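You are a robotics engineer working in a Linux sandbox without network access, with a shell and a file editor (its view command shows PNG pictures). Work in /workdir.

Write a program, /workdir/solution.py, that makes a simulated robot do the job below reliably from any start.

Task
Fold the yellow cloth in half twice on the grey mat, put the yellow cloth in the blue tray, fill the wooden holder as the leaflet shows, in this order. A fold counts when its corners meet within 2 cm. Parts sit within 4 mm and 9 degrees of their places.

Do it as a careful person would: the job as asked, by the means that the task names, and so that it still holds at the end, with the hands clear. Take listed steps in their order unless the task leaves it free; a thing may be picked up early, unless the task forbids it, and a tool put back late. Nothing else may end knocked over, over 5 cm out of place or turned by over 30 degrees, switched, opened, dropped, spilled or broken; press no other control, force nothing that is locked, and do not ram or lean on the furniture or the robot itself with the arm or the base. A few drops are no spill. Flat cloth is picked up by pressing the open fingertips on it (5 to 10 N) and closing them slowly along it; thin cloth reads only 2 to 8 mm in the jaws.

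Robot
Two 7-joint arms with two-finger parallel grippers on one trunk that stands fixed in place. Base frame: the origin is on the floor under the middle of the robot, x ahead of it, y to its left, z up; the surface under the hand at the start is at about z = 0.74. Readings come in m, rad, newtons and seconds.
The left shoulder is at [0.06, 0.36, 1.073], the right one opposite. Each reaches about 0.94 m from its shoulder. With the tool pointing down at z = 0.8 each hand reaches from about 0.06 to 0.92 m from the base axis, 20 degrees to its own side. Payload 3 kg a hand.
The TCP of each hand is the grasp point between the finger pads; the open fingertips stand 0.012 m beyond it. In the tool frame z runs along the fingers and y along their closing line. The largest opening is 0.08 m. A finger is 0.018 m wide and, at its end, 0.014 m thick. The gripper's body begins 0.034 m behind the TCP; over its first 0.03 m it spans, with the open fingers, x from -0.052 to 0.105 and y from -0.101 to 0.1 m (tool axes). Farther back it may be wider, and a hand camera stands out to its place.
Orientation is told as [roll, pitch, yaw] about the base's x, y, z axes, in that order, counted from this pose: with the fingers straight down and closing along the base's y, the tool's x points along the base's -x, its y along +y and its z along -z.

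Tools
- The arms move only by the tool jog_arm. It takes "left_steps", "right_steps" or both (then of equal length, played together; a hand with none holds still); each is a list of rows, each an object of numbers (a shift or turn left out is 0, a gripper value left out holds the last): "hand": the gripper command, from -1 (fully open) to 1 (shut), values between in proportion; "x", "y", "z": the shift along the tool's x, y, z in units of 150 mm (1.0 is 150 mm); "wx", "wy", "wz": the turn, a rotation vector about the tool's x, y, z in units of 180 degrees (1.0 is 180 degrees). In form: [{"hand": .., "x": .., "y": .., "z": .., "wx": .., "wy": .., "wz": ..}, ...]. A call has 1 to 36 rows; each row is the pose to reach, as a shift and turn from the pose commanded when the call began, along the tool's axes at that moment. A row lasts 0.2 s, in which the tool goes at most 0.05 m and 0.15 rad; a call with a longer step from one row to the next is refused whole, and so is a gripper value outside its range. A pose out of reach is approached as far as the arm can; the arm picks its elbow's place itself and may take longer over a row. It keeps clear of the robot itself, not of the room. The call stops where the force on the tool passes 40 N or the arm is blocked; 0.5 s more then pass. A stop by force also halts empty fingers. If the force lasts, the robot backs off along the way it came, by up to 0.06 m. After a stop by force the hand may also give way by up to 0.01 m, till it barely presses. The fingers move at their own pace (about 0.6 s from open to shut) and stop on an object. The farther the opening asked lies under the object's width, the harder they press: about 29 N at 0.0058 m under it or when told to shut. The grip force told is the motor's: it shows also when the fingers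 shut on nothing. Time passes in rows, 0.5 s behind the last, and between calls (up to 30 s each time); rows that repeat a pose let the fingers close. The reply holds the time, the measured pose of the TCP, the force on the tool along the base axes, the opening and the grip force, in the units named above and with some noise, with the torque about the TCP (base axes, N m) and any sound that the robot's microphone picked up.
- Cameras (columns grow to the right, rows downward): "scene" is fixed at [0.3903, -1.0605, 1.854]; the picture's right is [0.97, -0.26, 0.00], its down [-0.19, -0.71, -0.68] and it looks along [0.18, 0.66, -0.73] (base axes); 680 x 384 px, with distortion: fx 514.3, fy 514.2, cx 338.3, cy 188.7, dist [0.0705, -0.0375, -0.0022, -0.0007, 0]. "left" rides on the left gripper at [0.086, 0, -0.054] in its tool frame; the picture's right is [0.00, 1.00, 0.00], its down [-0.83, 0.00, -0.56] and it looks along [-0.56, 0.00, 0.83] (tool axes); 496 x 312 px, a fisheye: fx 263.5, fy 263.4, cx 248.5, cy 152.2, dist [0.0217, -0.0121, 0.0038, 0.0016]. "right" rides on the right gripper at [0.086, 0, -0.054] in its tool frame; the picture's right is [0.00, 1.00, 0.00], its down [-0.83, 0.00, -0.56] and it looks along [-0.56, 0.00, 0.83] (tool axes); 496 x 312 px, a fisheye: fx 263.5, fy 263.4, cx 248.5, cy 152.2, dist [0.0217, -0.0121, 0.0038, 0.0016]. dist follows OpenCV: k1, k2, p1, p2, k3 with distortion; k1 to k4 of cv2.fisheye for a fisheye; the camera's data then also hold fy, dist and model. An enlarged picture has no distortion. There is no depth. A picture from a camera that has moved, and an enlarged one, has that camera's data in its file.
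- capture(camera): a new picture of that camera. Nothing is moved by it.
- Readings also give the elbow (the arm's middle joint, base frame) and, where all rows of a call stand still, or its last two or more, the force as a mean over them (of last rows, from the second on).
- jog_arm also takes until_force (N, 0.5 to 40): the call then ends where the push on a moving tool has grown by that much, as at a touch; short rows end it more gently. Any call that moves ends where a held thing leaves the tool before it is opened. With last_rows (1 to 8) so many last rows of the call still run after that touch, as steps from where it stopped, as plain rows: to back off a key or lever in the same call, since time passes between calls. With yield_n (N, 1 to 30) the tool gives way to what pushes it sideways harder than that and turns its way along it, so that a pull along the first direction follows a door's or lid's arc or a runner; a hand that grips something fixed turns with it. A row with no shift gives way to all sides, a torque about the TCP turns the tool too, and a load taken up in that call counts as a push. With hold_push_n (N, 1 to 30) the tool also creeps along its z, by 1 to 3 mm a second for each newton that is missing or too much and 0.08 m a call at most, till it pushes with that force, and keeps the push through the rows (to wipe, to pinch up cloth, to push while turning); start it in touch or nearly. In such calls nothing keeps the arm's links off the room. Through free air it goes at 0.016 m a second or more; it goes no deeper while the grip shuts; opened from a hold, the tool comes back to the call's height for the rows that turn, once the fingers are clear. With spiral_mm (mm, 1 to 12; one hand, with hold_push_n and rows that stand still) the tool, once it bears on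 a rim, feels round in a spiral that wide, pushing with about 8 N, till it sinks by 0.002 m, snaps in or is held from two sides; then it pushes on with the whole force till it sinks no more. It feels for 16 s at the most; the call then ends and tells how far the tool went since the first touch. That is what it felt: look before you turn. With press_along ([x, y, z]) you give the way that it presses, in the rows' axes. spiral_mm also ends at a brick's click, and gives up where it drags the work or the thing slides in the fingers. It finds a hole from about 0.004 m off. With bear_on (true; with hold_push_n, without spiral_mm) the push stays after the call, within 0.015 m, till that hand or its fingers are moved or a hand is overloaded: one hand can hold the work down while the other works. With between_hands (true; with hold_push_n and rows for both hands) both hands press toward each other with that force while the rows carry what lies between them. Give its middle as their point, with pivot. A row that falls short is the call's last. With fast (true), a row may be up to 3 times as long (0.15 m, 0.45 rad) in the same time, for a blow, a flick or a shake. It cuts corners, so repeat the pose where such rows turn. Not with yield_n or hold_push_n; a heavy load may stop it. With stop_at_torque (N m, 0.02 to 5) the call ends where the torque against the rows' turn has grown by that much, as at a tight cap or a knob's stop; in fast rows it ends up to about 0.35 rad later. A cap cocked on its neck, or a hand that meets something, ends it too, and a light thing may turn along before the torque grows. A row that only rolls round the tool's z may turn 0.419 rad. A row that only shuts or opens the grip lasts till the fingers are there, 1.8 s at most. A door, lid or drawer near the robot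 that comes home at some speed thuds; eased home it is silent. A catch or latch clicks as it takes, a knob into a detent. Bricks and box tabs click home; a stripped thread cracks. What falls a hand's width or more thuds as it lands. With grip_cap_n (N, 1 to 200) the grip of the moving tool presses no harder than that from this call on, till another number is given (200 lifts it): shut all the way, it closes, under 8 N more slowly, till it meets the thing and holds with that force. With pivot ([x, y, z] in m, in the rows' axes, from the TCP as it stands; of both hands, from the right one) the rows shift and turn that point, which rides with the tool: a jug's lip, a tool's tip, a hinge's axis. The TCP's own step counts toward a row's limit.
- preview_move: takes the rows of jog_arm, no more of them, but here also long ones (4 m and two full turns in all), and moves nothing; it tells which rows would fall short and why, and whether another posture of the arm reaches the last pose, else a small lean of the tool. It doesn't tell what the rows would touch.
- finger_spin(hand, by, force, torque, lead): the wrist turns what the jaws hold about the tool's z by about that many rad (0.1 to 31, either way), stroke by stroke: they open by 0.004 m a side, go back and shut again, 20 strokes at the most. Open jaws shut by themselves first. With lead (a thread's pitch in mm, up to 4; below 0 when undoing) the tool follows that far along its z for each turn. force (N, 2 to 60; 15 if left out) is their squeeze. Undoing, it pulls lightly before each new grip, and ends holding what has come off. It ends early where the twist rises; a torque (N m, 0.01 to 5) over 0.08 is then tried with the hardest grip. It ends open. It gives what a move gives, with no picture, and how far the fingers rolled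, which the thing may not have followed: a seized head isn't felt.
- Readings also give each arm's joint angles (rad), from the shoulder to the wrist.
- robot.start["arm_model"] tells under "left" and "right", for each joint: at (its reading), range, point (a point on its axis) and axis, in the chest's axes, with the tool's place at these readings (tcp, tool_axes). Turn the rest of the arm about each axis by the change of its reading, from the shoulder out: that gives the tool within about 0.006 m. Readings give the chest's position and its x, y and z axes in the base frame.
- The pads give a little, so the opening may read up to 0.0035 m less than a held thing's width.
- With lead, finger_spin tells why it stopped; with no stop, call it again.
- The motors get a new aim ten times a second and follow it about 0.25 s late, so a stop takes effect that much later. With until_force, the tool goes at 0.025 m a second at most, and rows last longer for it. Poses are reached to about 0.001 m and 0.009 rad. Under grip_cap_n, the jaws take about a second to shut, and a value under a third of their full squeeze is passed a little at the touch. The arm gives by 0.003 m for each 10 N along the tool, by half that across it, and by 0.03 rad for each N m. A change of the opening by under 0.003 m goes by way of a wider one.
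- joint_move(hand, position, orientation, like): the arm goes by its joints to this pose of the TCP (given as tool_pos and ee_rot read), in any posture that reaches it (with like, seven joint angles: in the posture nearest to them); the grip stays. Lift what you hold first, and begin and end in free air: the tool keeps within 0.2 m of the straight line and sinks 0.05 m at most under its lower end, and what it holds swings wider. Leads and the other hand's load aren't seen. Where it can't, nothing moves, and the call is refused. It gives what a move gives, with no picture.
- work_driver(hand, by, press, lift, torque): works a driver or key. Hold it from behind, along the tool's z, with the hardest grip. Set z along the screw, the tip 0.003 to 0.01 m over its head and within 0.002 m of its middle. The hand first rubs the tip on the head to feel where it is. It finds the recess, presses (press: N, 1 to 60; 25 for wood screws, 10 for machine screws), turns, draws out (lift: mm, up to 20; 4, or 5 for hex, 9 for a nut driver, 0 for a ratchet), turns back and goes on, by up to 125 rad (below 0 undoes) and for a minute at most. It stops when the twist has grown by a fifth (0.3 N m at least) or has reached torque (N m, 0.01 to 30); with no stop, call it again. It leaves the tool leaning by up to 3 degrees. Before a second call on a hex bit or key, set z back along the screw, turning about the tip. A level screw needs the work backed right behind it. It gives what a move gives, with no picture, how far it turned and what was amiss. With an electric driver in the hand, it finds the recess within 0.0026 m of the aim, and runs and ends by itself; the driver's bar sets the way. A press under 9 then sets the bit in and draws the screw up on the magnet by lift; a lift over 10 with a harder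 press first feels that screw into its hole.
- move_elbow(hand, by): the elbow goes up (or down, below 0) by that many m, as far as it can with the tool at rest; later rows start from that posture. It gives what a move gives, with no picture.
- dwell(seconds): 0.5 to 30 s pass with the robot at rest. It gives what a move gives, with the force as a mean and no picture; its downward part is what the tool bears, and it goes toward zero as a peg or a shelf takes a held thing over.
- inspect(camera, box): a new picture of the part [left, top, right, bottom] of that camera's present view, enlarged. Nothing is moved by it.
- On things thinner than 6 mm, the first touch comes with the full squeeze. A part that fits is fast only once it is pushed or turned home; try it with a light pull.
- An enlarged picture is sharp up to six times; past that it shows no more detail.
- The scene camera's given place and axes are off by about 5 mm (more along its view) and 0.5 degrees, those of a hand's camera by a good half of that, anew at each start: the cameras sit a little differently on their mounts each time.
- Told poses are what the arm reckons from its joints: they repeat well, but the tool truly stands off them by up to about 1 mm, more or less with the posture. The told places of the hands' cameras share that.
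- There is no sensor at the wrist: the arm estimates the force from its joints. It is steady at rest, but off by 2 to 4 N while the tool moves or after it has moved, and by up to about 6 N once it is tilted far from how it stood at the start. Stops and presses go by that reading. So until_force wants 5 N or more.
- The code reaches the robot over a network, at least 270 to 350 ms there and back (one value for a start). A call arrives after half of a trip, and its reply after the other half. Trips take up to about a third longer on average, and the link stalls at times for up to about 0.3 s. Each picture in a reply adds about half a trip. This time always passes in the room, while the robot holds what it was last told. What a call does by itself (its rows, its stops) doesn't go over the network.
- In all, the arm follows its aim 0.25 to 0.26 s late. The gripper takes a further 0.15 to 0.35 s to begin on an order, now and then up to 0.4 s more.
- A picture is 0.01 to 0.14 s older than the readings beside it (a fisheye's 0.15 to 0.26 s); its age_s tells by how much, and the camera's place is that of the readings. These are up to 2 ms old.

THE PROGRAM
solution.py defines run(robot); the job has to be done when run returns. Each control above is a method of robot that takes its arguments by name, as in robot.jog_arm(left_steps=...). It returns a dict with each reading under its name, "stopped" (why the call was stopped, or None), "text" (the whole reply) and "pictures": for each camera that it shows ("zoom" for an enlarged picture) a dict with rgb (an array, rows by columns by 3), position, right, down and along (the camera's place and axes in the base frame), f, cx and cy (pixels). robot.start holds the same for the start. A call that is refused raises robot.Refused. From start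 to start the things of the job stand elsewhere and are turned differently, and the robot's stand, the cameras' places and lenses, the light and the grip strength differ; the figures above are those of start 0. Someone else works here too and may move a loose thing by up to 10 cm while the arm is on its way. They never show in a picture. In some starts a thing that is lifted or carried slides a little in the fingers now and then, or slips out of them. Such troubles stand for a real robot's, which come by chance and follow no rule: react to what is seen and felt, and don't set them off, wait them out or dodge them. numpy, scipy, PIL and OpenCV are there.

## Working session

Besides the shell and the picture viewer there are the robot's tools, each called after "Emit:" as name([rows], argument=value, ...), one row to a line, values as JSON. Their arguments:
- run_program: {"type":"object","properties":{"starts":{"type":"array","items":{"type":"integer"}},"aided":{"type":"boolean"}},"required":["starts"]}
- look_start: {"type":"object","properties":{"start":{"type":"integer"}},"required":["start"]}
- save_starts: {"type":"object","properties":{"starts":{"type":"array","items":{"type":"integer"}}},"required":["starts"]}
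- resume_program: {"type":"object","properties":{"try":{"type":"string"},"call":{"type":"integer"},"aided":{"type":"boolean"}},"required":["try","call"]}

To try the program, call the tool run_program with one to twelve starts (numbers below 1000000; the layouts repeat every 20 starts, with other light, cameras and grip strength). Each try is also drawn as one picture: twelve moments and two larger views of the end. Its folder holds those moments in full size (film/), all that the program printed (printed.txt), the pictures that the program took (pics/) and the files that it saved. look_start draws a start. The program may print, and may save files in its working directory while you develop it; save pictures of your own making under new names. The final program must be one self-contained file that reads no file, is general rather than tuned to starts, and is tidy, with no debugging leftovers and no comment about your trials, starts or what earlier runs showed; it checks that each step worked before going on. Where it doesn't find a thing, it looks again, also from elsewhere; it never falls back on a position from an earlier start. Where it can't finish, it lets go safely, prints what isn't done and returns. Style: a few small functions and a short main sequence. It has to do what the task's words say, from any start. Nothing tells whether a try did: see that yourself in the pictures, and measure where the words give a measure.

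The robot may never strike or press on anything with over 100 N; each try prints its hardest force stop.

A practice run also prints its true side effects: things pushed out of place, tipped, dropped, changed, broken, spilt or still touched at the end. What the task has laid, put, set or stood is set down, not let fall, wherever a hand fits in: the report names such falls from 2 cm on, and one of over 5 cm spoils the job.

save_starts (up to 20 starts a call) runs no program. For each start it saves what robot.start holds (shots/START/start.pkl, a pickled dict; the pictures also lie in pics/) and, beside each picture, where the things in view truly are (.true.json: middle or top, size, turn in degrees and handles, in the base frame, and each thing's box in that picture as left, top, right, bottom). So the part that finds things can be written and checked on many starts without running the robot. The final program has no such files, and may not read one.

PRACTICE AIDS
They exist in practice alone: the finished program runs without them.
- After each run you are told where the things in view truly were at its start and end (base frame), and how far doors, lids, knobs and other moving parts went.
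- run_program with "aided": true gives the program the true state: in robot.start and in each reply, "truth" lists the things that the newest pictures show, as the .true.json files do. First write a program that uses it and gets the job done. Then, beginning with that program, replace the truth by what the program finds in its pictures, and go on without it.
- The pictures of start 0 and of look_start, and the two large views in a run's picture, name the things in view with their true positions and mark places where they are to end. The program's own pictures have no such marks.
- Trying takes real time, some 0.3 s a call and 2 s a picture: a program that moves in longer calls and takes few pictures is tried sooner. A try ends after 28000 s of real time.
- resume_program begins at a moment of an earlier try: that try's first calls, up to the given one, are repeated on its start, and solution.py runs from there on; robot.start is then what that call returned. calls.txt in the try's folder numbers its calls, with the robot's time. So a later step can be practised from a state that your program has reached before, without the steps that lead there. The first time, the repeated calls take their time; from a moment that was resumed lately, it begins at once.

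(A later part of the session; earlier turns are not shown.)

```bash
cd /workdir && cat src/e_cloth.py
```

```text
# ---------------------------------------------------------------- the cloth

CLOTH = 0.292
STRIP = 0.148
TOUCH = MAT + TIPS
OVERHANG = 0.012


def cloth_outline(cell, views, z=MAT + 0.002):
    """Points about 2 mm apart round the largest yellow patch on the mat, anticlockwise."""
    xs, ys = cell.front + np.arange(-0.06, 0.56, 0.0015), np.arange(-0.4, 0.75, 0.0015)
    points = grid(xs, ys, [z]).reshape(len(xs), len(ys), 3)
    total = weight = 0
    for view in views:
        view.cover(placed(cell.parts[0].bulk * 1.2, cell.parts[0].place))
        pixels = view.pixels(points)
        shown = view.read("clear", pixels) / norm(points - view.eye) ** 4
        total, weight = total + shown * view.read("yellow", pixels), weight + shown
    patches = cv2.findContours(np.uint8(total > weight / 2), cv2.RETR_EXTERNAL, cv2.CHAIN_APPROX_NONE)[0]
    if not patches or max(map(cv2.contourArea, patches)) < 700:
        raise Trouble("the cloth does not show")
    columns, rows = max(patches, key=cv2.contourArea)[:, 0].T
    return np.c_[xs[rows], ys[columns]]


def loose_ends(cell):
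    """Two pointed ends on a crumpled cloth's near side, by hand, and the ways from them into the cloth; or None."""
    outline = cell.cloth
    before, after = (unit(np.roll(outline, k, 0) - outline) for k in (14, -14))
    pointed = np.minimum(wrap(bearing(after) - bearing(-before)), 85)
    inward = unit(before + after + unit(outline.mean(0) - outline))
    choices = []
    for turn in (0, 25, -25, 50, -50):
        picks = [np.argmax(outline @ way(180 + turn - 77 * SIDE[hand]) + 0.0006 * pointed) for hand in HANDS]
        left, right = outline[picks]
        facing = wrap(bearing(left - right) - 90)
        if 0.135 < norm(left - right) < 0.33 and abs(facing) < 60 and all(
                end[0] > cell.front and norm(end - shoulder(hand)[:2]) < 0.82 for hand, end in zip(HANDS, (left, right))):
            choices.append((max(((left - outline) @ way(facing)).max(), 0.04) + 0.0005 * abs(turn), picks))
    return [dict(zip(HANDS, points[min(choices)[1]])) for points in (outline, inward)] if choices else None


def square_up(outline):
    """A flat cloth's corners (near left, near right, far right, far left) and its ways ahead and to the left."""
    ahead, left = way(wrap(cv2.minAreaRect(np.float32(outline))[2], 0, 90) + vec(0, 90))
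    diagonals = left - ahead, -left - ahead, ahead - left, ahead + left
    return outline[(outline @ np.transpose(diagonals)).argmax(0)], ahead, left


def long_axis(outline):
    """The middle of a rectangular outline, and the bearing of its longer sides."""
    corners = cv2.boxPoints(cv2.minAreaRect(np.float32(outline)))
    return corners.mean(0), wrap(bearing(max(np.diff(corners, axis=0), key=norm)), 45, 180)


def is_neat(outline, length, slack):
    """Whether an outline is a rectangle of this length, and half as wide as the cloth."""
    sides = np.sort(cv2.minAreaRect(np.float32(outline))[1])
    return (abs(sides - (CLOTH / 2 + 0.005, length + 0.011)).max() < slack
            and cv2.contourArea(np.float32(outline)) > (0.94 - 5 * slack) * sides.prod())


def lies_open(cell, slack):
    """Whether a whole edge of the cloth lies straight on the near side."""
    (near_left, near_right, _, _), ahead, _ = square_up(cell.cloth)
    hem = np.linspace(near_left, near_right, 20)
    return (abs(norm(near_left - near_right) - CLOTH) < slack and cKDTree(cell.cloth).query(hem)[0].max() < 0.6 * slack
            and np.ptp(cell.cloth @ ahead) > 0.19 and not cell.folds)


def standby(cell, hand, y):
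    """A pose for a hand to wait in while the other works at y."""
    return vec(max(cell.front + 0.08, 0.55), SIDE[hand] * max(SIDE[hand] * y + 0.3, 0.2), 1.02, -90 * SIDE[hand], 0, 0, 0.08)


def look_at_cloth(cell):
    """Takes the cloth's outline from above, following it if it isn't where it was."""
    for _ in range(3):
        near, y = cell.cloth[:, 0].min(), (cell.cloth[:, 1].min() + cell.cloth[:, 1].max()) / 2
        travel(cell, {"left": vec(min(near + 0.07, 0.68), y, 1.02, 0, -15, 0, 0.08), "right": standby(cell, "right", y)}, 0.95)
        view = cell.look("left")
        notice_changes(cell, view)
        try:
            cell.cloth = cloth_outline(cell, [view])
        except Trouble:
            cell.cloth = cloth_outline(cell, survey_views(cell))
        log(cell, "LOOK", np.round(cv2.minAreaRect(np.float32(cell.cloth))[1], 3), round(cv2.contourArea(np.float32(cell.cloth)), 4), cloth_truth(cell))  #dbg
        if cell.cloth[:, 0].min() > near - 0.035 and abs(cell.cloth[:, 1].mean() - y) < 0.06:
            return


def clear_lane(cell):
    """Picks a strip of the mat between tray and holder to work on, and stands aside the parts that crowd it."""
    lanes = np.arange(-0.15, 0.141, 0.005)
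    boxes = cell.obstacles(cell.leaflet, *cell.parts)
    room = abs(boxes[(boxes[:, 0] < cell.front + 0.28) & (boxes[:, 2] > MAT), 1] - lanes[:, None]).min(1, initial=0.17)
    cell.lane = lanes[np.argmax(room + 0.1 * lanes)]
    limit = min(cell.lane - CLOTH / 2, cell.cloth[:, 1].min() + 0.01) - 0.135
    part = max(cell.parts, key=lambda part: placed(part.bulk, part.place)[:, 1].max())
    if placed(part.bulk, part.place)[:, 1].max() < limit:
        return True
    park(cell, "left")
    locate(cell, part, False)
    return make_room(cell, part, left_limit=limit - 0.02)


def shut_hands(cell):
    return [hand for hand in HANDS if cell.opening[hand] < 0.005]


def has_cloth(cell, least=0.0008):
    return all(cell.width(hand) > least for hand in shut_hands(cell))


def check_grip(cell):
    if not has_cloth(cell):
        raise Trouble("the cloth is not in the fingers")


def jaw_yaw(hand, inward):
    """The yaw at which the jaws close along a way."""
    return wrap(bearing(inward) - 90, -75 * SIDE[hand], 180)


def first_yellow(view, edge, inward):
    """Where the cloth begins, going inward, near where it is thought to."""
    spots = edge + grid(*[np.arange(-0.04, 0.04, 0.001)] * 2) @ way(bearing(inward) + vec(0, 90))
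    yellow = [view.at("yellow", np.c_[spots + inward * a, np.full(len(spots), MAT + 0.002)]) for a in (0, 0.003, 0.006)]
    spots = spots[np.min(yellow, 0) > 0.45]
    if len(spots) < 50 or (spots[0] - edge) @ inward < -0.038:
        raise Trouble("the cloth is not where it was")
    return spots[:8].mean(0)


def pinch(cell, spots, inward, lean=0):
    """Presses the open fingertips on either side of each spot, shuts the outer one on the inner, and lifts."""
    yaws = {hand: jaw_yaw(hand, inward) for hand in spots}
    poses = {hand: stretched(hand, vec(spot, TOUCH, yaws[hand], 0.9 * inward + lean * way(yaws[hand]), 0.044))
             for hand, spot in spots.items()}
    cell.must_move({hand: [moved(pose, up=0.05)] * 3 + [moved(pose, up=0.02)] for hand, pose in poses.items()}, 0.025)
    cell.move({hand: [moved(pose, up=-0.01)] for hand, pose in poses.items()}, 0.003, until_force=6)
    poses = {hand: moved(pose, z=cell.pose(hand)[2]) for hand, pose in poses.items()}
    cell.move({hand: [pose] * 3 + [moved(pose, 0.022 * inward, opening=0)] * 3 for hand, pose in poses.items()},
              0.0025, hold_push_n=7)
    if cell.now["stopped"]:
        raise Trouble("the pinch was stopped")
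    cell.move({hand: [moved(cell.pose(hand), up=0.04)] for hand in spots}, 0.01)
    log(cell, "PINCH", [cell.width(hand) for hand in spots], cloth_truth(cell))  #dbg


def check_pinch(cell):
    """Puts the cloth back if a hand has missed it."""
    if not has_cloth(cell):
        cell.move({hand: [moved(cell.pose(hand), up=-0.025)] for hand in shut_hands(cell)}, 0.01)
        release(cell)
        raise Trouble("the pinch missed the cloth")


def release(cell):
    """Opens the jaws and lifts them off the cloth."""
    poses = {hand: moved(cell.pose(hand), up=0.003, opening=0.04) for hand in shut_hands(cell)}
    cell.move({hand: [pose] * 3 + [moved(pose, up=0.035)] for hand, pose in poses.items()}, 0.006)


def abreast(cell, span, x, z):
    """Paths that bring the shut hands, a span apart across the lane, to a distance from the table's edge and a height."""
    return {hand: [stretched(hand, vec(cell.front + x, cell.lane + SIDE[hand] * span / 2, z, -90 * SIDE[hand], 0, -5 * SIDE[hand], 0))]
            for hand in shut_hands(cell)}


def hold_out(cell, span, x, z):
    cell.move(abreast(cell, span, x, z), 0.025)
    check_grip(cell)


def pull_taut(cell, span, widest):
    """Lets the cloth hang and moves the hands apart, a little at a time, till it pulls on them. Gives their span."""
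    hold_out(cell, span - 0.005, 0.14, 1.09)
    pulls = []
    for span in np.append(np.arange(span, widest - 0.002, 0.005), widest):
        hold_out(cell, span, 0.14, 1.09)
        pulls.append(cell.now["right_ft_force"][1] - cell.now["left_ft_force"][1])
        log(cell, "pull", round(span, 3), np.round([cell.now[hand + "_ft_force"][1] for hand in HANDS], 1), [cell.width(hand) for hand in HANDS])  #dbg
        if pulls[-1] > min(pulls) + 7:
            return span - 0.005
    return span


def draw_onto_mat(cell, span):
    """Draws the hanging cloth over the table's edge till its hem lies on the mat."""
    hands, z = shut_hands(cell), 0.915
    hold_out(cell, span, -0.025, cell.pose(hands[0])[2])
    hold_out(cell, span, -0.01, z + 0.04)
    for _ in range(10):
        hold_out(cell, span, 0.19, z)
        cell.cloth = cloth_outline(cell, [cell.look(hand) for hand in hands])
        short = cell.front + 0.012 - cell.cloth[:, 0].min()
        log(cell, "drawn", short, cloth_truth(cell))  #dbg
        if short < 0:
            break
        z += 0.007 + 0.6 * short


def lay_out(cell):
    """Lets the held cloth hang, pulls it taut if both hands have it, and lays it out on the mat."""
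    hands, span = shut_hands(cell), 0
    if len(hands) == 2:
        span = pull_taut(cell, np.clip(norm((cell.pose("left") - cell.pose("right"))[:2]) - 0.012, 0.125, 0.25), 0.268)
    else:
        idle = HANDS[hands[0] == "left"]
        cell.go(idle, standby(cell, idle, cell.lane))
        hold_out(cell, span, 0.12, 1.16)
    log(cell, "span", span, cloth_truth(cell))  #dbg
    draw_onto_mat(cell, span)
    reach, points = min(cell.cloth[:, 0].min() + 0.275, cell.front + 0.305, 0.84), cell.obstacles()
    while reach > cell.front + 0.22 and min(clearance(moved(pose, opening=0.04), points) for (pose,) in
                                            abreast(cell, span, reach - cell.front, TOUCH + 0.015).values()) < 0.006:
        reach -= 0.01
    hold_out(cell, span, reach - cell.front, TOUCH + 0.018)
    release(cell)
    cell.cloth, cell.folds = grid([cell.front, reach], [cell.lane]), 0


def spread(cell):
    """Takes the cloth by two near ends and lays it out; by turns with all layers there and with the top one alone."""
    ends, ways = loose_ends(cell)
    inward, left = way(bearing(ends["left"] - ends["right"]) - vec(90, 0))
    deeper = 0.017 if cell.folds or cell.history.count(spread) % 4 == 0 else -0.007
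    above = {hand: stretched(hand, vec(end, TOUCH + 0.07, jaw_yaw(hand, inward), -7 * left * SIDE[hand], 0.08))
             for hand, end in ends.items()}
    hands, spots = HANDS, {}
    for height, inset in ((0.9, 0.023), (MAT, 0.03)):
        cell.must_move({hand: cell.route(hand, above[hand], height) for hand in hands})
        for hand in hands:
            spots[hand] = first_yellow(cell.look(hand), ends[hand], ways[hand]) + inset * ways[hand] + deeper * inward
        span = (spots["left"] - spots["right"]) @ left
        spots.update({hand: spots[hand] + max(0, 0.112 - span) / len(hands) * left * SIDE[hand] for hand in hands})
        pinch(cell, {hand: spots[hand] for hand in hands}, inward, np.interp(span, (0.112, 0.135), (6, 3)))
        hands = [hand for hand in HANDS if cell.width(hand) < 0.0012]
        if not hands:
            break
    check_pinch(cell)
    lay_out(cell)


def gather(cell):
    """Takes the cloth up by one hand, wherever it lies, and lays it out."""
    spots = np.vstack([cell.cloth[::4] * (1 - k) + cell.cloth.mean(0) * k for k in np.arange(0.1, 1, 0.1)])
    depths = np.array([cv2.pointPolygonTest(np.float32(cell.cloth), tuple(spot), True) for spot in spots])
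    room = np.minimum(cKDTree(cell.obstacles(cell.tray)[:, :2]).query(spots)[0] - 0.04, spots[:, 0] - cell.front - 0.02)
    spot = spots[np.argmax(np.minimum(depths, room).clip(max=0.02) - 0.05 * (spots[:, 0] + abs(spots[:, 1] - spots[:, 1].mean())))]
    cell.go("left", stretched("left", vec(spot, TOUCH + 0.09, -90, 0, 0, 0.044)), 0.9)
    pinch(cell, {"left": spot}, way(0))
    check_pinch(cell)
    cell.move({"left": [stretched("left", moved(cell.pose("left"), z=1.0))]}, 0.025)
    lay_out(cell)


def sweep(cell):
    """Holds the cloth down at one side and sweeps the other flat with the fingertips; the sides by turns."""
    still, moving = HANDS[::-1] if cell.history[-2:] == [sweep] * 2 else HANDS
    hem = square_up(cell.cloth)[0][:2]
    facing, points = bearing(hem[0] - hem[1]) - 90, cell.obstacles()

    def pose(hand, across):
        spot = hem[HANDS.index(still)] + 0.069 * way(facing) + across * way(facing + 90 * SIDE[moving])
        return stretched(hand, vec(spot, TOUCH + 0.0022, facing - 90 * SIDE[hand], 0, 0, 0.08))

    starts = {still: pose(still, 0.02), moving: pose(moving, 0.14)}
    ends = [pose(moving, across) for across in np.arange(0.14, CLOTH + 0.012, 0.005)]
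    end = ends[np.argmax([clearance(end, points) < 0.005 for end in ends[1:]] + [True])]
    cell.must_move({hand: cell.route(hand, moved(start, up=0.04), 0.9) + [moved(start, up=0.012)] for hand, start in starts.items()})
    cell.move({still: [moved(starts[still], up=-0.008)]}, 0.003, until_force=5)
    cell.move({still: [cell.pose(still)] * 5}, hold_push_n=10, bear_on=True)
    cell.move({moving: [starts[moving]] * 2 + [end, moved(end, up=0.04)]}, 0.008)
    log(cell, "swept", round(norm(end[:2] - starts[still][:2]) + .02, 3), cell.now[still + "_ft_force"])  #dbg
    cell.move({hand: [moved(cell.pose(hand), z=TOUCH + 0.06)] for hand in HANDS}, 0.015)


def hem_corners(outline, width):
    """The two near corners, left and right, as they would lie if their tips lay flat."""
    tips = np.array([outline[np.argmax(outline @ (-1, SIDE[hand]))] for hand in HANDS])
    corners = []
    for hand, tip in zip(HANDS, tips):
        ways = way(bearing(tips[0] - tips[1]) - vec(90, 90 + 90 * SIDE[hand]))
        offsets = (outline - tip) @ ways.T
        sides = [offsets[(abs(offsets[:, 1 - k] - 0.032) < 0.012) & (abs(offsets[:, k]) < 0.019), k] for k in (0, 1)]
        if min(map(len, sides)) < 4:
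            raise Trouble("a corner of the cloth does not lie flat")
        corners.append(tip + [np.median(side) for side in sides] @ ways)
    if abs(norm(corners[0] - corners[1]) - width) > 0.018 + 0.04 * width:
        raise Trouble("the cloth's hem does not lie straight")
    return np.array(corners)


def pressing(hem):
    """Poses of both shut hands on the cloth, a little behind the corners of its hem."""
    facing, half = bearing(hem[0] - hem[1]) - 90, max(norm(hem[0] - hem[1]) / 2 - 0.015, 0.054)
    ahead, left = way(facing + vec(0, 90))
    return {hand: stretched(hand, vec(hem.mean(0) + 0.04 * ahead + half * left * side, TOUCH, facing - 90 * side, -4 * left * side, 0), 0.34)
            for hand, side in SIDE.items()}


def hover(cell, poses):
    """Takes the cloth's outline from close above these poses."""
    cell.must_move({hand: cell.route(hand, moved(pose, up=0.06), MAT) + [moved(pose, up=0.06)] for hand, pose in poses.items()}, 0.025)
    cell.cloth = cloth_outline(cell, [cell.look(hand) for hand in poses])


def slide(cell, push, first, *later):
    """Presses on the flat cloth, slides it along through these poses of the hands and takes its new outline."""
    cell.must_move({hand: cell.route(hand, moved(pose, up=0.04), MAT) + [moved(pose, up=0.018)] for hand, pose in first.items()})
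    cell.move({hand: [moved(pose, up=-0.006)] for hand, pose in first.items()}, 0.003, until_force=5)
    cell.move({hand: [cell.pose(hand)] * 3 + [moved(poses[hand], z=cell.pose(hand)[2]) for poses in later + later[-1:]]
               for hand in first}, 0.004, hold_push_n=push)
    log(cell, "pressed", [round(cell.pose(hand)[2] - TOUCH, 4) for hand in first], cell.now["left_joint angles"])  #dbg
    hover(cell, later[-1])
    log(cell, "slid", round(cell.cloth[:, 0].min() - cell.front, 4), cloth_truth(cell))  #dbg


def jut_out(cell, width):
    """Slides the cloth into the lane, till its hem juts over the table's edge. Gives the hem's corners."""
    hover(cell, pressing(hem_corners(cell.cloth, width)))
    for _ in range(3):
        hem = hem_corners(cell.cloth, width)
        inland = hem[:, 0].min() > cell.front - 0.002
        goal = grid([cell.front + (-OVERHANG if inland else 0.035)], cell.lane + norm(hem[0] - hem[1]) * vec(0.5, -0.5))
        slide(cell, 6, pressing(hem), pressing(goal))
        if inland and cKDTree(cell.cloth).query(goal)[0].max() < 0.016:
            return goal
    raise Trouble("the cloth's hem does not come to the table's edge")


def pad_pose(hold, ahead, z, lean, opening):
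    """The pose with the tip of the near pad ahead of a hold (x, y, yaw, facing) and z above the mat."""
    x, y, yaw, facing = hold
    pose = vec((x, y) + ahead * way(facing), MAT + z, yaw, lean * way(facing), opening)
    pose[:3] += tool_axes(pose) @ (0, np.sign(facing - yaw) * opening / 2, -TIPS)
    return pose


def pad_paths(holds, *steps):
    """Paths of the hands through steps (ahead, z, lean, opening) from their holds."""
    return {hand: [stretched(hand, pad_pose(hold, *step)) for step in steps] for hand, hold in holds.items()}


def feel_edge(cell):
    """Finds the table's edge exactly, by a light touch."""
    start, end = (pad_pose((cell.front, 0, -90, 0), x, -0.006, 25, 0.04) for x in (-0.012, 0.02))
    goals = {"left": start, "right": standby(cell, "right", 0)}
    cell.must_move({hand: cell.route(hand, goal, 0.95) for hand, goal in goals.items()})
    cell.move({"left": [end]}, 0.002, until_force=5)
    beyond = 0.02 + cell.pose("left")[0] - end[0]
    log(cell, "edge felt", cell.front, beyond)  #dbg
    cell.move({"left": [start]})
    if -0.006 < beyond < 0.016:
        cell.front += beyond
        return True
    return False


def scooping(holds, *steps):
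    """Paths through steps (ahead, z, opening) at the table's edge, with as much lean as each wrist allows."""
    paths = {}
    for hand, hold in holds.items():
        lean = np.interp(norm(hold[:2] - shoulder(hand)[:2]), (0.37, 0.43), (18, 25))
        paths[hand] = [stretched(hand, pad_pose(hold, ahead, z, lean, opening)) for ahead, z, opening in steps]
    return paths


def hem_tip(cell, hand, y):
    """The x at which the cloth begins near the table's edge, at about this y."""
    spots = grid(cell.front + np.arange(-0.024, 0.005, 0.0005), y + np.linspace(-0.009, 0.009, 7), [MAT])
    return spots[cell.look(hand).at("yellow", spots) > 0.6, 0].min(initial=np.inf)


def scoop(cell, ys, push, thickness):
    """Takes a hem that juts out: the near pad rises against it and lifts it, and the far one shuts on that.

    Where a layer is missed, the hem is put back and taken deeper.
    """
    holds = {hand: vec(cell.front - 0.004, y, -90 * SIDE[hand], 0) for hand, y in ys.items()}
    above = -0.025, 0.03, 0.08
    cell.must_move({hand: cell.route(hand, pose, MAT) + [pose] for hand, (pose,) in scooping(holds, above).items()}, 0.025)
    for push in (push, push + 0.002):
        for hand, hold in holds.items():
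            hold[0] = min(hem_tip(cell, hand, hold[1]) + push, cell.front - 0.001)
        cell.must_move(scooping(holds, (-0.027, -0.02, 0.08)), 0.025)
        log(cell, "joints", [cell.now[hand + "_joint angles"][4:6] for hand in holds], [round(h[0] - cell.front, 4) for h in holds.values()], cloth_truth(cell))  #dbg
        cell.must_move(scooping(holds, (-0.006, -0.02, 0.08), (0.0015, 0.005, 0.075), (0.011, 0.021, 0.02), *[(0.011, 0.021, 0)] * 3), 0.0025)
        if all(hem_tip(cell, hand, y) > cell.front + 0.002 for hand, y in ys.items()) and has_cloth(cell, thickness):
            log(cell, "SCOOP", [cell.width(hand) for hand in holds], cloth_truth(cell))  #dbg
            return
        log(cell, "SCOOP", [cell.width(hand) for hand in holds], cloth_truth(cell))  #dbg
        cell.must_move(scooping(holds, (0.008, 0.02, 0.02), (0.004, 0.02, 0.02), (-0.045, 0.01, 0.02), (-0.045, 0.03, 0.08), above), 0.006)
    raise Trouble("the fingers did not get all of the hem")


def lay_hem(cell, holds, x, height):
    """Lays down a hem that is held x from its edge, lets go of it, and strokes and presses it flat with the far finger."""
    cell.must_move(pad_paths(holds, (x, height + 0.007, 18, 0)), 0.008)
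    cell.look(next(iter(holds))); log(cell, "laid", np.round(list(holds.values()), 3)[:, :2].ravel(), cloth_truth(cell))  #dbg
    check_grip(cell)
    cell.must_move(pad_paths(holds, *[(x - 0.022, height + 0.001, 14, 0.024)] * 4), 0.004)
    cell.look(next(iter(holds))); log(cell, "opened", cloth_truth(cell))  #dbg
    cell.must_move(pad_paths(holds, (-0.019, height + 0.005, 0, 0.024)), 0.004)
    cell.move(pad_paths(holds, (-0.019, height - 0.009, 0, 0.024)), 0.002, until_force=5)
    cell.must_move(pad_paths(holds, (-0.019, 0.06, 0, 0.024)), 0.015)


def corner_holds(hem, span):
    """Holds for both hands, a span apart on a hem."""
    left = unit(hem[0] - hem[1])
    return {hand: vec(hem.mean(0) + left * SIDE[hand] * span / 2, bearing(left) - vec(90 + 90 * SIDE[hand], 90)) for hand in HANDS}


def curl_offset(cell, hem):
    """How far to the left of its true middle the hem's middle shows, where one side of the cloth is curled."""
    bulges = [np.ptp(vec(corner[1], cell.cloth[(abs(cell.cloth - corner - (0.07, 0)) < (0.055, 0.045)).all(1), 1])) for corner in hem]
    return np.clip((bulges[1] - bulges[0]) / 0.006, -1, 1) * max(0, CLOTH - 0.003 - norm(hem[0] - hem[1])) / 2


def fold_over(cell, span, width, height, shift):
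    """Draws the hanging cloth onto the mat anew and lays the held hem on the other, its corners shifted by this much."""
    draw_onto_mat(cell, span)
    hem = hem_corners(cell.cloth, width) + shift
    cell.cloth, cell.folds = np.vstack([hem, hem + (CLOTH / 2, 0)]), cell.folds + 1
    holds = corner_holds(hem, span)
    cell.must_move(pad_paths(holds, (0.16, 0.12, 0, 0), (0.12, 0.1, 8, 0), (0.06, 0.055, 15, 0)), 0.015)
    lay_hem(cell, holds, 0.015, height)


def fold_once(cell):
    """Takes the open cloth's near corners and folds it in half."""
    hem = jut_out(cell, CLOTH)
    span, offset = min(CLOTH, norm(hem[0] - hem[1])) - 0.024, curl_offset(cell, hem)
    scoop(cell, {hand: cell.lane + side * span / 2 for hand, side in SIDE.items()}, 0.007, 0.0009)
    fold_over(cell, pull_taut(cell, span, min(span + 0.02, CLOTH - 0.016)), CLOTH, 0.004, (0, offset - 0.002))


def fold_again(cell):
    """Takes the near end of the once folded cloth and folds it in half."""
    hem = jut_out(cell, STRIP)
    span = np.clip(norm(hem[0] - hem[1]) - 0.027, 0.11, 0.124)
    scoop(cell, {hand: cell.lane - 0.0015 + side * span / 2 for hand, side in SIDE.items()}, 0.007, 0.0018)
    hold_out(cell, span + 0.006, 0.15, 1.08)
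    bulge = [(0, 0), (0.006, 0)]  # the first fold stands up in a loop, so its end looks nearer than it is
    fold_over(cell, span + 0.006, STRIP, 0.008, bulge)


def turn_strip(cell):
    """Turns the once folded cloth on the mat till it lies along the lane, its fold on the right."""
    middle, along = long_axis(cell.cloth)
    inland = cell.front + 0.17, cell.lane
    slide(cell, 8, *({"left": vec(spot, TOUCH, yaw, 0, 0, 0.08)} for spot, yaw in ((middle, along - 90), (inland, along - 90), (inland, -90))))


def point_out(cell):
    """Turns and slides the packet till its loose corners point over the table's edge. Gives their y."""
    for _ in range(5):
        corners = cv2.boxPoints(cv2.minAreaRect(np.float32(cell.cloth)))
        middle, tip = corners.mean(0), cell.cloth[cell.cloth[:, 0] < cell.cloth[:, 0].min() + 0.02]
        facing, short = bearing(middle - corners[np.argmax(corners @ way(160))]), tip[:, 0].min() - cell.front + 0.0185
        if abs(facing) < 14 and abs(short) < 0.004:
            return (tip[:, 1].min() + tip[:, 1].max()) / 2
        start = vec(middle - 0.025 * way(facing), TOUCH, facing, 0, 0, 0.07)
        end = moved(start, (-short, 0)) if abs(facing) < 14 else vec(cell.front + 0.06, middle[1], TOUCH, 0, 0, 0, 0.07)
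        slide(cell, 8, {"left": start}, {"left": end})
    raise Trouble("the folded cloth does not come to the table's edge")


def stow(cell):
    """Takes the packet by its four corners and lays it in the tray, along the diagonal that is in easiest reach."""
    y = point_out(cell)
    scoop(cell, {"left": y}, 0.015, 0.0032)
    holds = {"left": vec(cell.front - OVERHANG, y, -90, 0)}
    cell.must_move(pad_paths(holds, (0.04, 0.06, 25, 0), (0.09, 0.13, 25, 0), (0.15, 0.185, 20, 0), (0.17, 0.245, 15, 0)), 0.015)
    steps = (0.2, 0.245, 15, 0), (0.2, 0.19, 22, 0), (0.165, 0.16, 25, 0), (0.095, 0.095, 25, 0), (0.06, 0.05, 22, 0)
    for _ in range(3):
        tray = cell.tray.place
        choices = [vec(tray[:2] - 0.095 * way(facing), facing - 90, facing) for facing in wrap(tray[3] + 45, 45, 90) + vec(0, 90)]
        holds = {"left": min(choices, key=lambda hold: max(arm_length("left", pad_pose(hold, *step)) for step in steps))}
        cell.move(pad_paths(holds, steps[0]), 0.02)
        notice_changes(cell, cell.look("left"))
        if norm((cell.tray.place - tray)[:2]) < 0.01:
            break
    check_grip(cell)
    cell.move(pad_paths(holds, *steps), 0.014)
    cell.cloth = grid([-0.1, 0.1], [0]) + cell.tray.place[:2]
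    lay_hem(cell, holds, 0.028, 0.012)


def lies_in_tray(cell, slack):
    """Looks from straight above whether the cloth lies neatly folded within the tray's walls."""
    cell.go("left", stretched("left", vec(cell.cloth.mean(0) - (0.01, 0.03), 1.01, -90, 0, 15, 0.08)))
    view = cell.look("left")
    find(cell, cell.tray, [view], span=(0.03, 0.03))
    outline = cloth_outline(cell, [view], MAT + 0.01)
    log(cell, "LOOK", np.round(cv2.minAreaRect(np.float32(outline))[1], 3), round(cv2.contourArea(np.float32(outline)), 4), cloth_truth(cell))  #dbg
    inside = abs((outline - cell.tray.place[:2]) @ way(cell.tray.place[3] + vec(0, 90)).T).max() < 0.112
    return inside and is_neat(outline, CLOTH / 2, slack)


def next_step(cell, slack):
    """What the cloth on the mat needs next. A fold that isn't neat, or a step that keeps failing, means starting over."""
    if cell.folds == 2 and is_neat(cell.cloth, CLOTH / 2, slack):
        steps = [stow]
    elif cell.folds == 1 and is_neat(cell.cloth, CLOTH, slack):
        steps = [fold_again if abs(long_axis(cell.cloth)[1]) < 20 else turn_strip]
    elif lies_open(cell, 0.02) and spread not in cell.history[-1:]:
        steps = [fold_once]
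    else:
        steps = [sweep] * bool(lies_open(cell, 0.1) and spread in cell.history[-2:])
    steps += [spread] * bool(loose_ends(cell))
    return next((step for step in steps if cell.history[1:][-3:] != [step] * 3), gather)


def work_cloth(cell):
    """Looks at the cloth and does what it needs next. Tells whether it lies folded in the tray."""
    look_at_cloth(cell)
    slack = 0.011 + 0.0005 * len(cell.history)
    in_tray = norm(cell.cloth.mean(0) - cell.tray.place[:2]) < 0.13
    if in_tray and cell.folds == 2 and lies_in_tray(cell, slack):
        return True
    if not clear_lane(cell):
        return False
    cell.history.append(gather if in_tray else next_step(cell, slack))
    log(cell, "STEP", cell.history[-1].__name__)  #dbg
    cell.history[-1](cell)
    return False
```

```bash
cd /workdir && cat src/a_base.py src/b_view.py
```

```text
"""Folds the yellow cloth twice, lays it in the blue tray and fills the wooden holder.

Lengths are in metres and angles in degrees, in the base frame.
A hand pose is (x, y, z, yaw, lean_x, lean_y, opening); the lean is the way the fingers point.
A thing's place is (x, y, z, yaw, tip, spin): its middle, and turns about its z, y and z.
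"""
from contextlib import suppress

import cv2
import numpy as np
from scipy.spatial import cKDTree
from scipy.spatial.transform import Rotation

MAT = 0.74
TIPS = 0.012
HANDS = ("left", "right")
SIDE = {"left": 1, "right": -1}
FINGERS_DOWN = np.diag([-1.0, 1.0, -1.0])


class Trouble(Exception):
    """A step did not work."""


# ---------------------------------------------------------------- geometry

def vec(*parts):
    return np.hstack(parts).astype(float)


def norm(v):
    return np.linalg.norm(v, axis=-1)


def unit(v):
    return v / (norm(v)[..., None] + 1e-12)


def way(angle):
    return np.stack([np.cos(np.radians(angle)), np.sin(np.radians(angle))], -1)


def bearing(v):
    return np.degrees(np.arctan2(v[..., 1], v[..., 0]))


def wrap(angle, near=0.0, period=360.0):
    return near + (angle - near + period / 2) % period - period / 2


def grid(*axes):
    return np.stack(np.meshgrid(*axes, indexing="ij"), -1).reshape(-1, len(axes)).astype(float)


def leaning(lean):
    return Rotation.from_rotvec(np.radians([lean[1], -lean[0], 0])).as_matrix()


def tool_axes(pose):
    return leaning(pose[4:6]) @ Rotation.from_euler("z", pose[3], degrees=True).as_matrix() @ FINGERS_DOWN


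def hand_pose(hand, position, axes, opening):
    """The pose of a tool with these axes; its yaw is counted within the wrist's range."""
    lean = unit(axes[:2, 2]) * np.degrees(np.arccos(np.clip(-axes[2, 2], -1, 1)))
    yaw = bearing((leaning(lean).T @ axes @ FINGERS_DOWN)[:2, 0])
    return vec(position, wrap(yaw, easy_yaw(hand, position)), lean, opening)


def shoulder(hand):
    return vec(0.06, 0.36 * SIDE[hand], 1.073)


def easy_yaw(hand, position):
    """The yaw in the middle of the wrist's range."""
    return bearing(position[:2] - shoulder(hand)[:2]) - 45 * SIDE[hand]


def arm_length(hand, pose):
    """How far the wrist is from the shoulder."""
    along = tool_axes(pose)[:, 2]
    flange = pose[:3] - 0.207 * along - shoulder(hand)
    return norm(flange - 0.088 * unit(flange - along * (flange @ along)))


def within_reach(hand, pose):
    return 0.27 < arm_length(hand, pose) < 0.706 and abs(pose[3] - easy_yaw(hand, pose)) < 140


def moved(pose, by=(0, 0), up=0.0, z=None, opening=None):
    """A copy of a pose, shifted, set to a height or given another opening."""
    pose = np.array(pose, float)
    pose[:2] += by
    pose[2] = pose[2] + up if z is None else z
    if opening is not None:
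        pose[6] = opening
    return pose


def placed(points, places):
    """A thing's own points in the base frame, for one place or for many."""
    places = np.asarray(places, float)
    axes = Rotation.from_euler("ZYZ", places[..., 3:6], degrees=True).as_matrix()
    return places[..., None, :3] + points @ np.swapaxes(axes, -1, -2)


def turned(*profile):
    """Points on the rims of a round solid, from its (height, radius) pairs."""
    return np.array([vec(r * way(a), z) for z, r in profile for a in range(0, 360, 20)])


def block(x, y, z):
    return grid([-x / 2, x / 2], [-y / 2, y / 2], [0, z])


# ---------------------------------------------------------------- the things of the job

class Thing:
    """A rigid thing: the convex solids it shows, by colour, points that fill it, and where it was last seen."""

    def __init__(self, name, height, radius, solids, bulk=None, **facts):
        if bulk is None:
            rims = np.vstack([points for _, points in solids] + [turned((height, 0.002))])
            bulk = np.vstack([rims[rims[:, 2] > 0][::2] * (1, 1, k) for k in np.linspace(0, 1, 7)])
        self.name, self.height, self.radius = name, height, radius
        self.solids = [(tone, points - (0, 0, height / 2)) for tone, points in solids]
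        self.bulk = bulk - (0, 0, height / 2)
        self.place = self.label = self.period = None
        self.seated = False
        self.__dict__.update(facts)


def make_parts():
    """The parts in the leaflet's order. A pocket is (x, y, radius or half sides), a label (colour, low, high).

    A part is taken at one of its grips (heights) when it stands, and at its waist when it lies.
    """
    return [
        Thing("oil bottle", 0.094, 0.0135,
              [("yellow", turned((0, 0.0135), (0.059, 0.0135), (0.067, 0.008))),
               ("red", turned((0.067, 0.008), (0.076, 0.008)))],
              pocket=(0.024, -0.066, 0.015), grips=[0.078], grip_width=0.018, waist=0.08,
              label=("yellow", 0.025, 0.047)),
        Thing("cleaner bottle", 0.1, 0.0185,
              [("blue", turned((0, 0.0185), (0.072, 0.0185), (0.083, 0.0105))),
               ("white", turned((0.083, 0.0105), (0.1, 0.0105)))],
              pocket=(0.022, -0.012, 0.02), grips=[0.095], grip_width=0.023, waist=0.064,
              label=("blue", 0.028, 0.058)),
        Thing("finger cot jar", 0.058, 0.025,
              [("white", turned((0, 0.024), (0.058, 0.025))), ("white", turned((0.058, 0.0248)))],
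              pocket=(0.0, 0.052, 0.0255), grips=[0.05, 0.054], grip_width=0.05, waist=0.048,
              label=("green", 0.031, 0.042)),
        Thing("deburring stone", 0.075, 0.0135,
              [("orange", block(0.0115, 0.0245, 0.075))],
              pocket=(-0.0305, -0.012, 0.007, 0.0135), grips=[0.063, 0.067, 0.071], grip_width=0.025, waist=0.065,
              period=180),
        Thing("dusting brush", 0.094, 0.0115,
              [("black", turned((0, 0.0085), (0.053, 0.0085))),
               ("brown", turned((0.066, 0.008), (0.086, 0.0115), (0.094, 0.008)))],
              pocket=(-0.026, -0.066, 0.01), grips=[0.064, 0.068], grip_width=0.02, waist=0.064),
    ]


def make_box(name, tone, x, y, period):
    top = grid(np.linspace(-x / 2, x / 2, 13), np.linspace(-y / 2, y / 2, 13), [0.014, 0.028])
    return Thing(name, 0.028, np.hypot(x, y) / 2, [(tone, block(x, y, 0.028))], top, period=period)


def make_leaflet():
    def sheet(across, upward):
        return np.array([(0.084 * (k - 1), y, 0.265 * k) for y, k in grid(across, upward)])

    return Thing("leaflet", 0.265, 0.23, [("white", sheet([-0.21, 0.21], [0, 1]))],
                 sheet(np.linspace(-0.25, 0.25, 26), np.linspace(0, 1, 14)), period=360)


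# ---------------------------------------------------------------- pictures

def ramp(x, zero, one):
    return np.clip((x - zero) / (one - zero), 0, 1).astype(np.float32)


def tones(rgb):
    """Maps from 0 to 1 for the colours of the job, balanced against the grey of the mat."""
    image = cv2.GaussianBlur(rgb.astype(np.float32), (0, 0), 0.6) + 1
    upper = image[:len(image) * 2 // 3].reshape(-1, 3)
    grey = upper[(upper.min(1) > 0.72 * upper.max(1)) & (upper.max(1) > 50)]
    image /= np.median(grey if len(grey) > 500 else image[-8:].reshape(-1, 3), 0)
    hue, sat, val = cv2.split(cv2.cvtColor(image, cv2.COLOR_RGB2HSV))
    hue = (hue + 60) % 360 - 60

    def band(low, high, soft):
        return ramp(hue, low - soft, low) * ramp(hue, high + soft, high) * ramp(val, 0.15, 0.35)

    return {"yellow": band(40, 62, 4) * ramp(sat, 0.2, 0.6), "blue": band(195, 235, 10) * ramp(sat, 0.2, 0.55),
            "red": band(-20, 10, 12) * ramp(sat, 0.2, 0.6), "orange": band(14, 26, 4) * ramp(sat, 0.25, 0.65),
            "wood": band(27, 37, 4) * ramp(sat, 0.15, 0.42), "green": band(65, 130, 15) * ramp(sat, 0.1, 0.22),
            "brown": band(15, 38, 8) * ramp(sat, 0.06, 0.26) * ramp(val, 1.45, 1.1),
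            "white": ramp(val, 0.9, 1.9) * ramp(sat, 0.45, 0.3),
            "black": ramp(val, 0.7, 0.25) * ramp(sat * val, 0.25, 0.1),
            "grey": ramp(sat, 0.3, 0.15) * ramp(val, 0.3, 0.55), "light": np.log(image[..., 0])}


class View:
    """A picture of a hand camera, with the camera's place set right by its measured offset on the mount."""

    def __init__(self, picture, opening, mount):
        told_place, told_axes, offset = mount
        self.lens, self.opening = picture, opening
        self.axes = np.array([picture[k] for k in ("right", "down", "along")])
        self.tool = self.axes.T @ told_axes
        self.tcp = picture["position"] - self.tool @ told_place
        self.eye = picture["position"] + self.tool @ offset
        self.tones = tones(picture["rgb"])
        self.tones["clear"] = np.ones(picture["rgb"].shape[:2], np.float32)
        for side in (1, -1):
            finger = [(x, side * (self.opening / 2 + y), z) for x in (-0.012, 0.012) for y, z in
                      ((-0.003, 0.013), (0.016, 0.013), (-0.003, -0.01), (0.012, -0.034), (0.04, -0.034))]
            self.cover(self.tcp + finger @ self.tool.T)
        for y in np.arange(-0.1, 0.09, 0.02):
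            self.cover(self.tcp + grid([-0.03, 0.03], [y, y + 0.021], [-0.03]) @ self.tool.T)

    def cover(self, solid):
        """Marks the pixels that a convex solid hides."""
        cv2.fillConvexPoly(self.tones["clear"], cv2.convexHull(self.pixels(solid).round().astype(np.int32)), 0)

    def pixels(self, points):
        lens, local = self.lens, (points - self.eye) @ self.axes.T
        off = np.hypot(local[..., 0], local[..., 1]) + 1e-9
        angle = np.arctan2(off, local[..., 2])
        scale = angle * np.polyval(vec(lens["dist"][::-1], 1), np.minimum(angle, 1.4) ** 2) / off
        return local[..., :2] * scale[..., None] * (lens["f"], lens["fy"]) + (lens["cx"], lens["cy"])

    def read(self, tone, pixels):
        flat = np.float32(pixels).reshape(-1, 2)
        rows = np.resize(flat, (len(flat) // 256 + 1, 256, 2))
        return cv2.remap(self.tones[tone], rows, None, cv2.INTER_LINEAR).ravel()[:len(flat)].reshape(pixels.shape[:-1])

    def at(self, tone, points):
        return self.read(tone, self.pixels(points))


def mount_offset(view):
    """How far the camera sits off its told place, in tool axes, from the edges of the black finger pads."""
    half, long, short = view.opening / 2, np.linspace(-0.005, 0.006, 8), np.linspace(0.002, 0.006, 5)
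    edges = np.vstack([grid([0.0096], [half + 0.0081], long, [0], [1], [0]),
                       grid(long + 0.002, [half + 0.0067], [-0.008], [0], [1], [0]),
                       grid([0.0096], half + short, [0.0078], [0], [0], [1]),
                       grid([-0.0054], half + short, [-0.008], [0], [0], [-1])])
    edges = np.vstack([edges, edges * (1, -1, 1, 1, -1, 1)])
    view.tones["pad"] = ramp(view.lens["rgb"].max(2).astype(float), 95, 25)

    def score(offsets, gap):
        points = edges[:, :3] - offsets[:, None]
        inner, outer = (view.at("pad", view.tcp + (points + k * edges[:, 3:]) @ view.tool.T) for k in (-gap, gap))
        return (inner - outer).mean(1)

    span = np.arange(-0.012, 0.0121, 0.0015)
    return best_fit(score, grid(span, span, span), np.eye(3) * 0.001, 0.002, 0.0004)[0]


def best_fit(score, guesses, steps, gap, fine_gap):
    """Climbs from the best guesses by ever smaller steps; score(candidates, gap) compares across edges."""
    moves = grid(*[[0, -1, 1]] * len(steps)) @ steps
    found = []
    for best in guesses[np.argsort(-score(guesses, gap))[:3]]:
        for scale in 0.7 ** np.arange(11):
            trials = best + moves * scale
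            best = trials[score(trials, max(gap * scale, fine_gap)).argmax()]
        found.append((best, score(best[None], max(gap / 2, fine_gap))[0]))
    return max(found, key=lambda pair: pair[1])


def outline_contrast(view, tone, solids, gap):
    """Sum of how much more of a colour lies just inside each solid's outline than just outside, and its weight."""
    corners = view.pixels(solids)
    hull = np.take_along_axis(corners, (corners @ way(np.arange(0, 360, 15)).T).argmax(1)[..., None], 1)
    sides = np.roll(hull, -1, 1) - hull
    reach = np.maximum(gap * view.lens["f"] / norm(solids.mean(1) - view.eye), 0.8)
    outward = (unit(sides)[..., ::-1] * (1, -1) * reach[:, None, None])[:, :, None]
    count = 4 if solids.shape[1] > 8 else 12
    points = hull[:, :, None] + sides[:, :, None] * ((np.arange(count) + 0.5) / count)[:, None]
    weight = norm(sides)[..., None] / count / (norm(sides).sum(1)[:, None, None] + 1e-6)
    weight = weight * view.read("clear", points - outward) * view.read("clear", points + outward)
    contrast = view.read(tone, points - outward) - view.read(tone, points + outward)
    return (weight * contrast).sum((1, 2)), weight.sum((1, 2))


def likeness(views, thing, places, gap):
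    """How well the pictures show the thing at each of these places, from 0 to 1."""
    marks = []
    for tone, points in thing.solids:
        total, weight = np.sum([outline_contrast(view, tone, placed(points, places), gap) for view in views], 0)
        marks.append(np.maximum(total / (weight + 0.2), 1e-3))
    return np.exp(np.mean(np.log(marks), 0))


def search(views, thing, middle, span, tip=0, spin=0):
    """The best place for a thing that stands or lies on the mat within span (x, y) of middle, and its likeness."""
    step = 0.005 if thing.radius < 0.05 else 0.016
    period = 360 if tip else thing.period
    yaws = range(0, 360, 20) if tip else {None: [0], 180: range(-90, 90, 20)}.get(period, range(-40, 41, 10))
    spots = grid(*(m + np.arange(-s, s + 1e-6, step) for m, s in zip(middle, span)), [0])
    height = -min(placed(points, vec(0, 0, 0, 0, tip, spin))[:, 2].min() for _, points in thing.solids)
    guesses = []
    for yaw in yaws:
        place, hint = vec(0, 0, MAT + height, yaw, tip, spin), 1
        for tone, points in thing.solids:
            probes = points.mean(0) + (0.6 * (points - points.mean(0)) if step > 0.01 else np.zeros((1, 3)))
            hint *= 1e-3 + sum(view.at(tone, spots[:, None] + placed(probes, place)).mean(1) for view in views)
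        guesses.append(np.c_[hint, place + np.pad(spots, ((0, 0), (0, 3)))])
    guesses = np.vstack(guesses)
    steps = np.diag([step, step, 0, 8, 0, 0])[[0, 1, 3][:2 + (period is not None)]] * 0.7
    return best_fit(lambda trials, gap: likeness(views, thing, trials, gap),
                    guesses[np.argsort(-guesses[:, 0])[:1500], 1:], steps, step, 0.0007)
```

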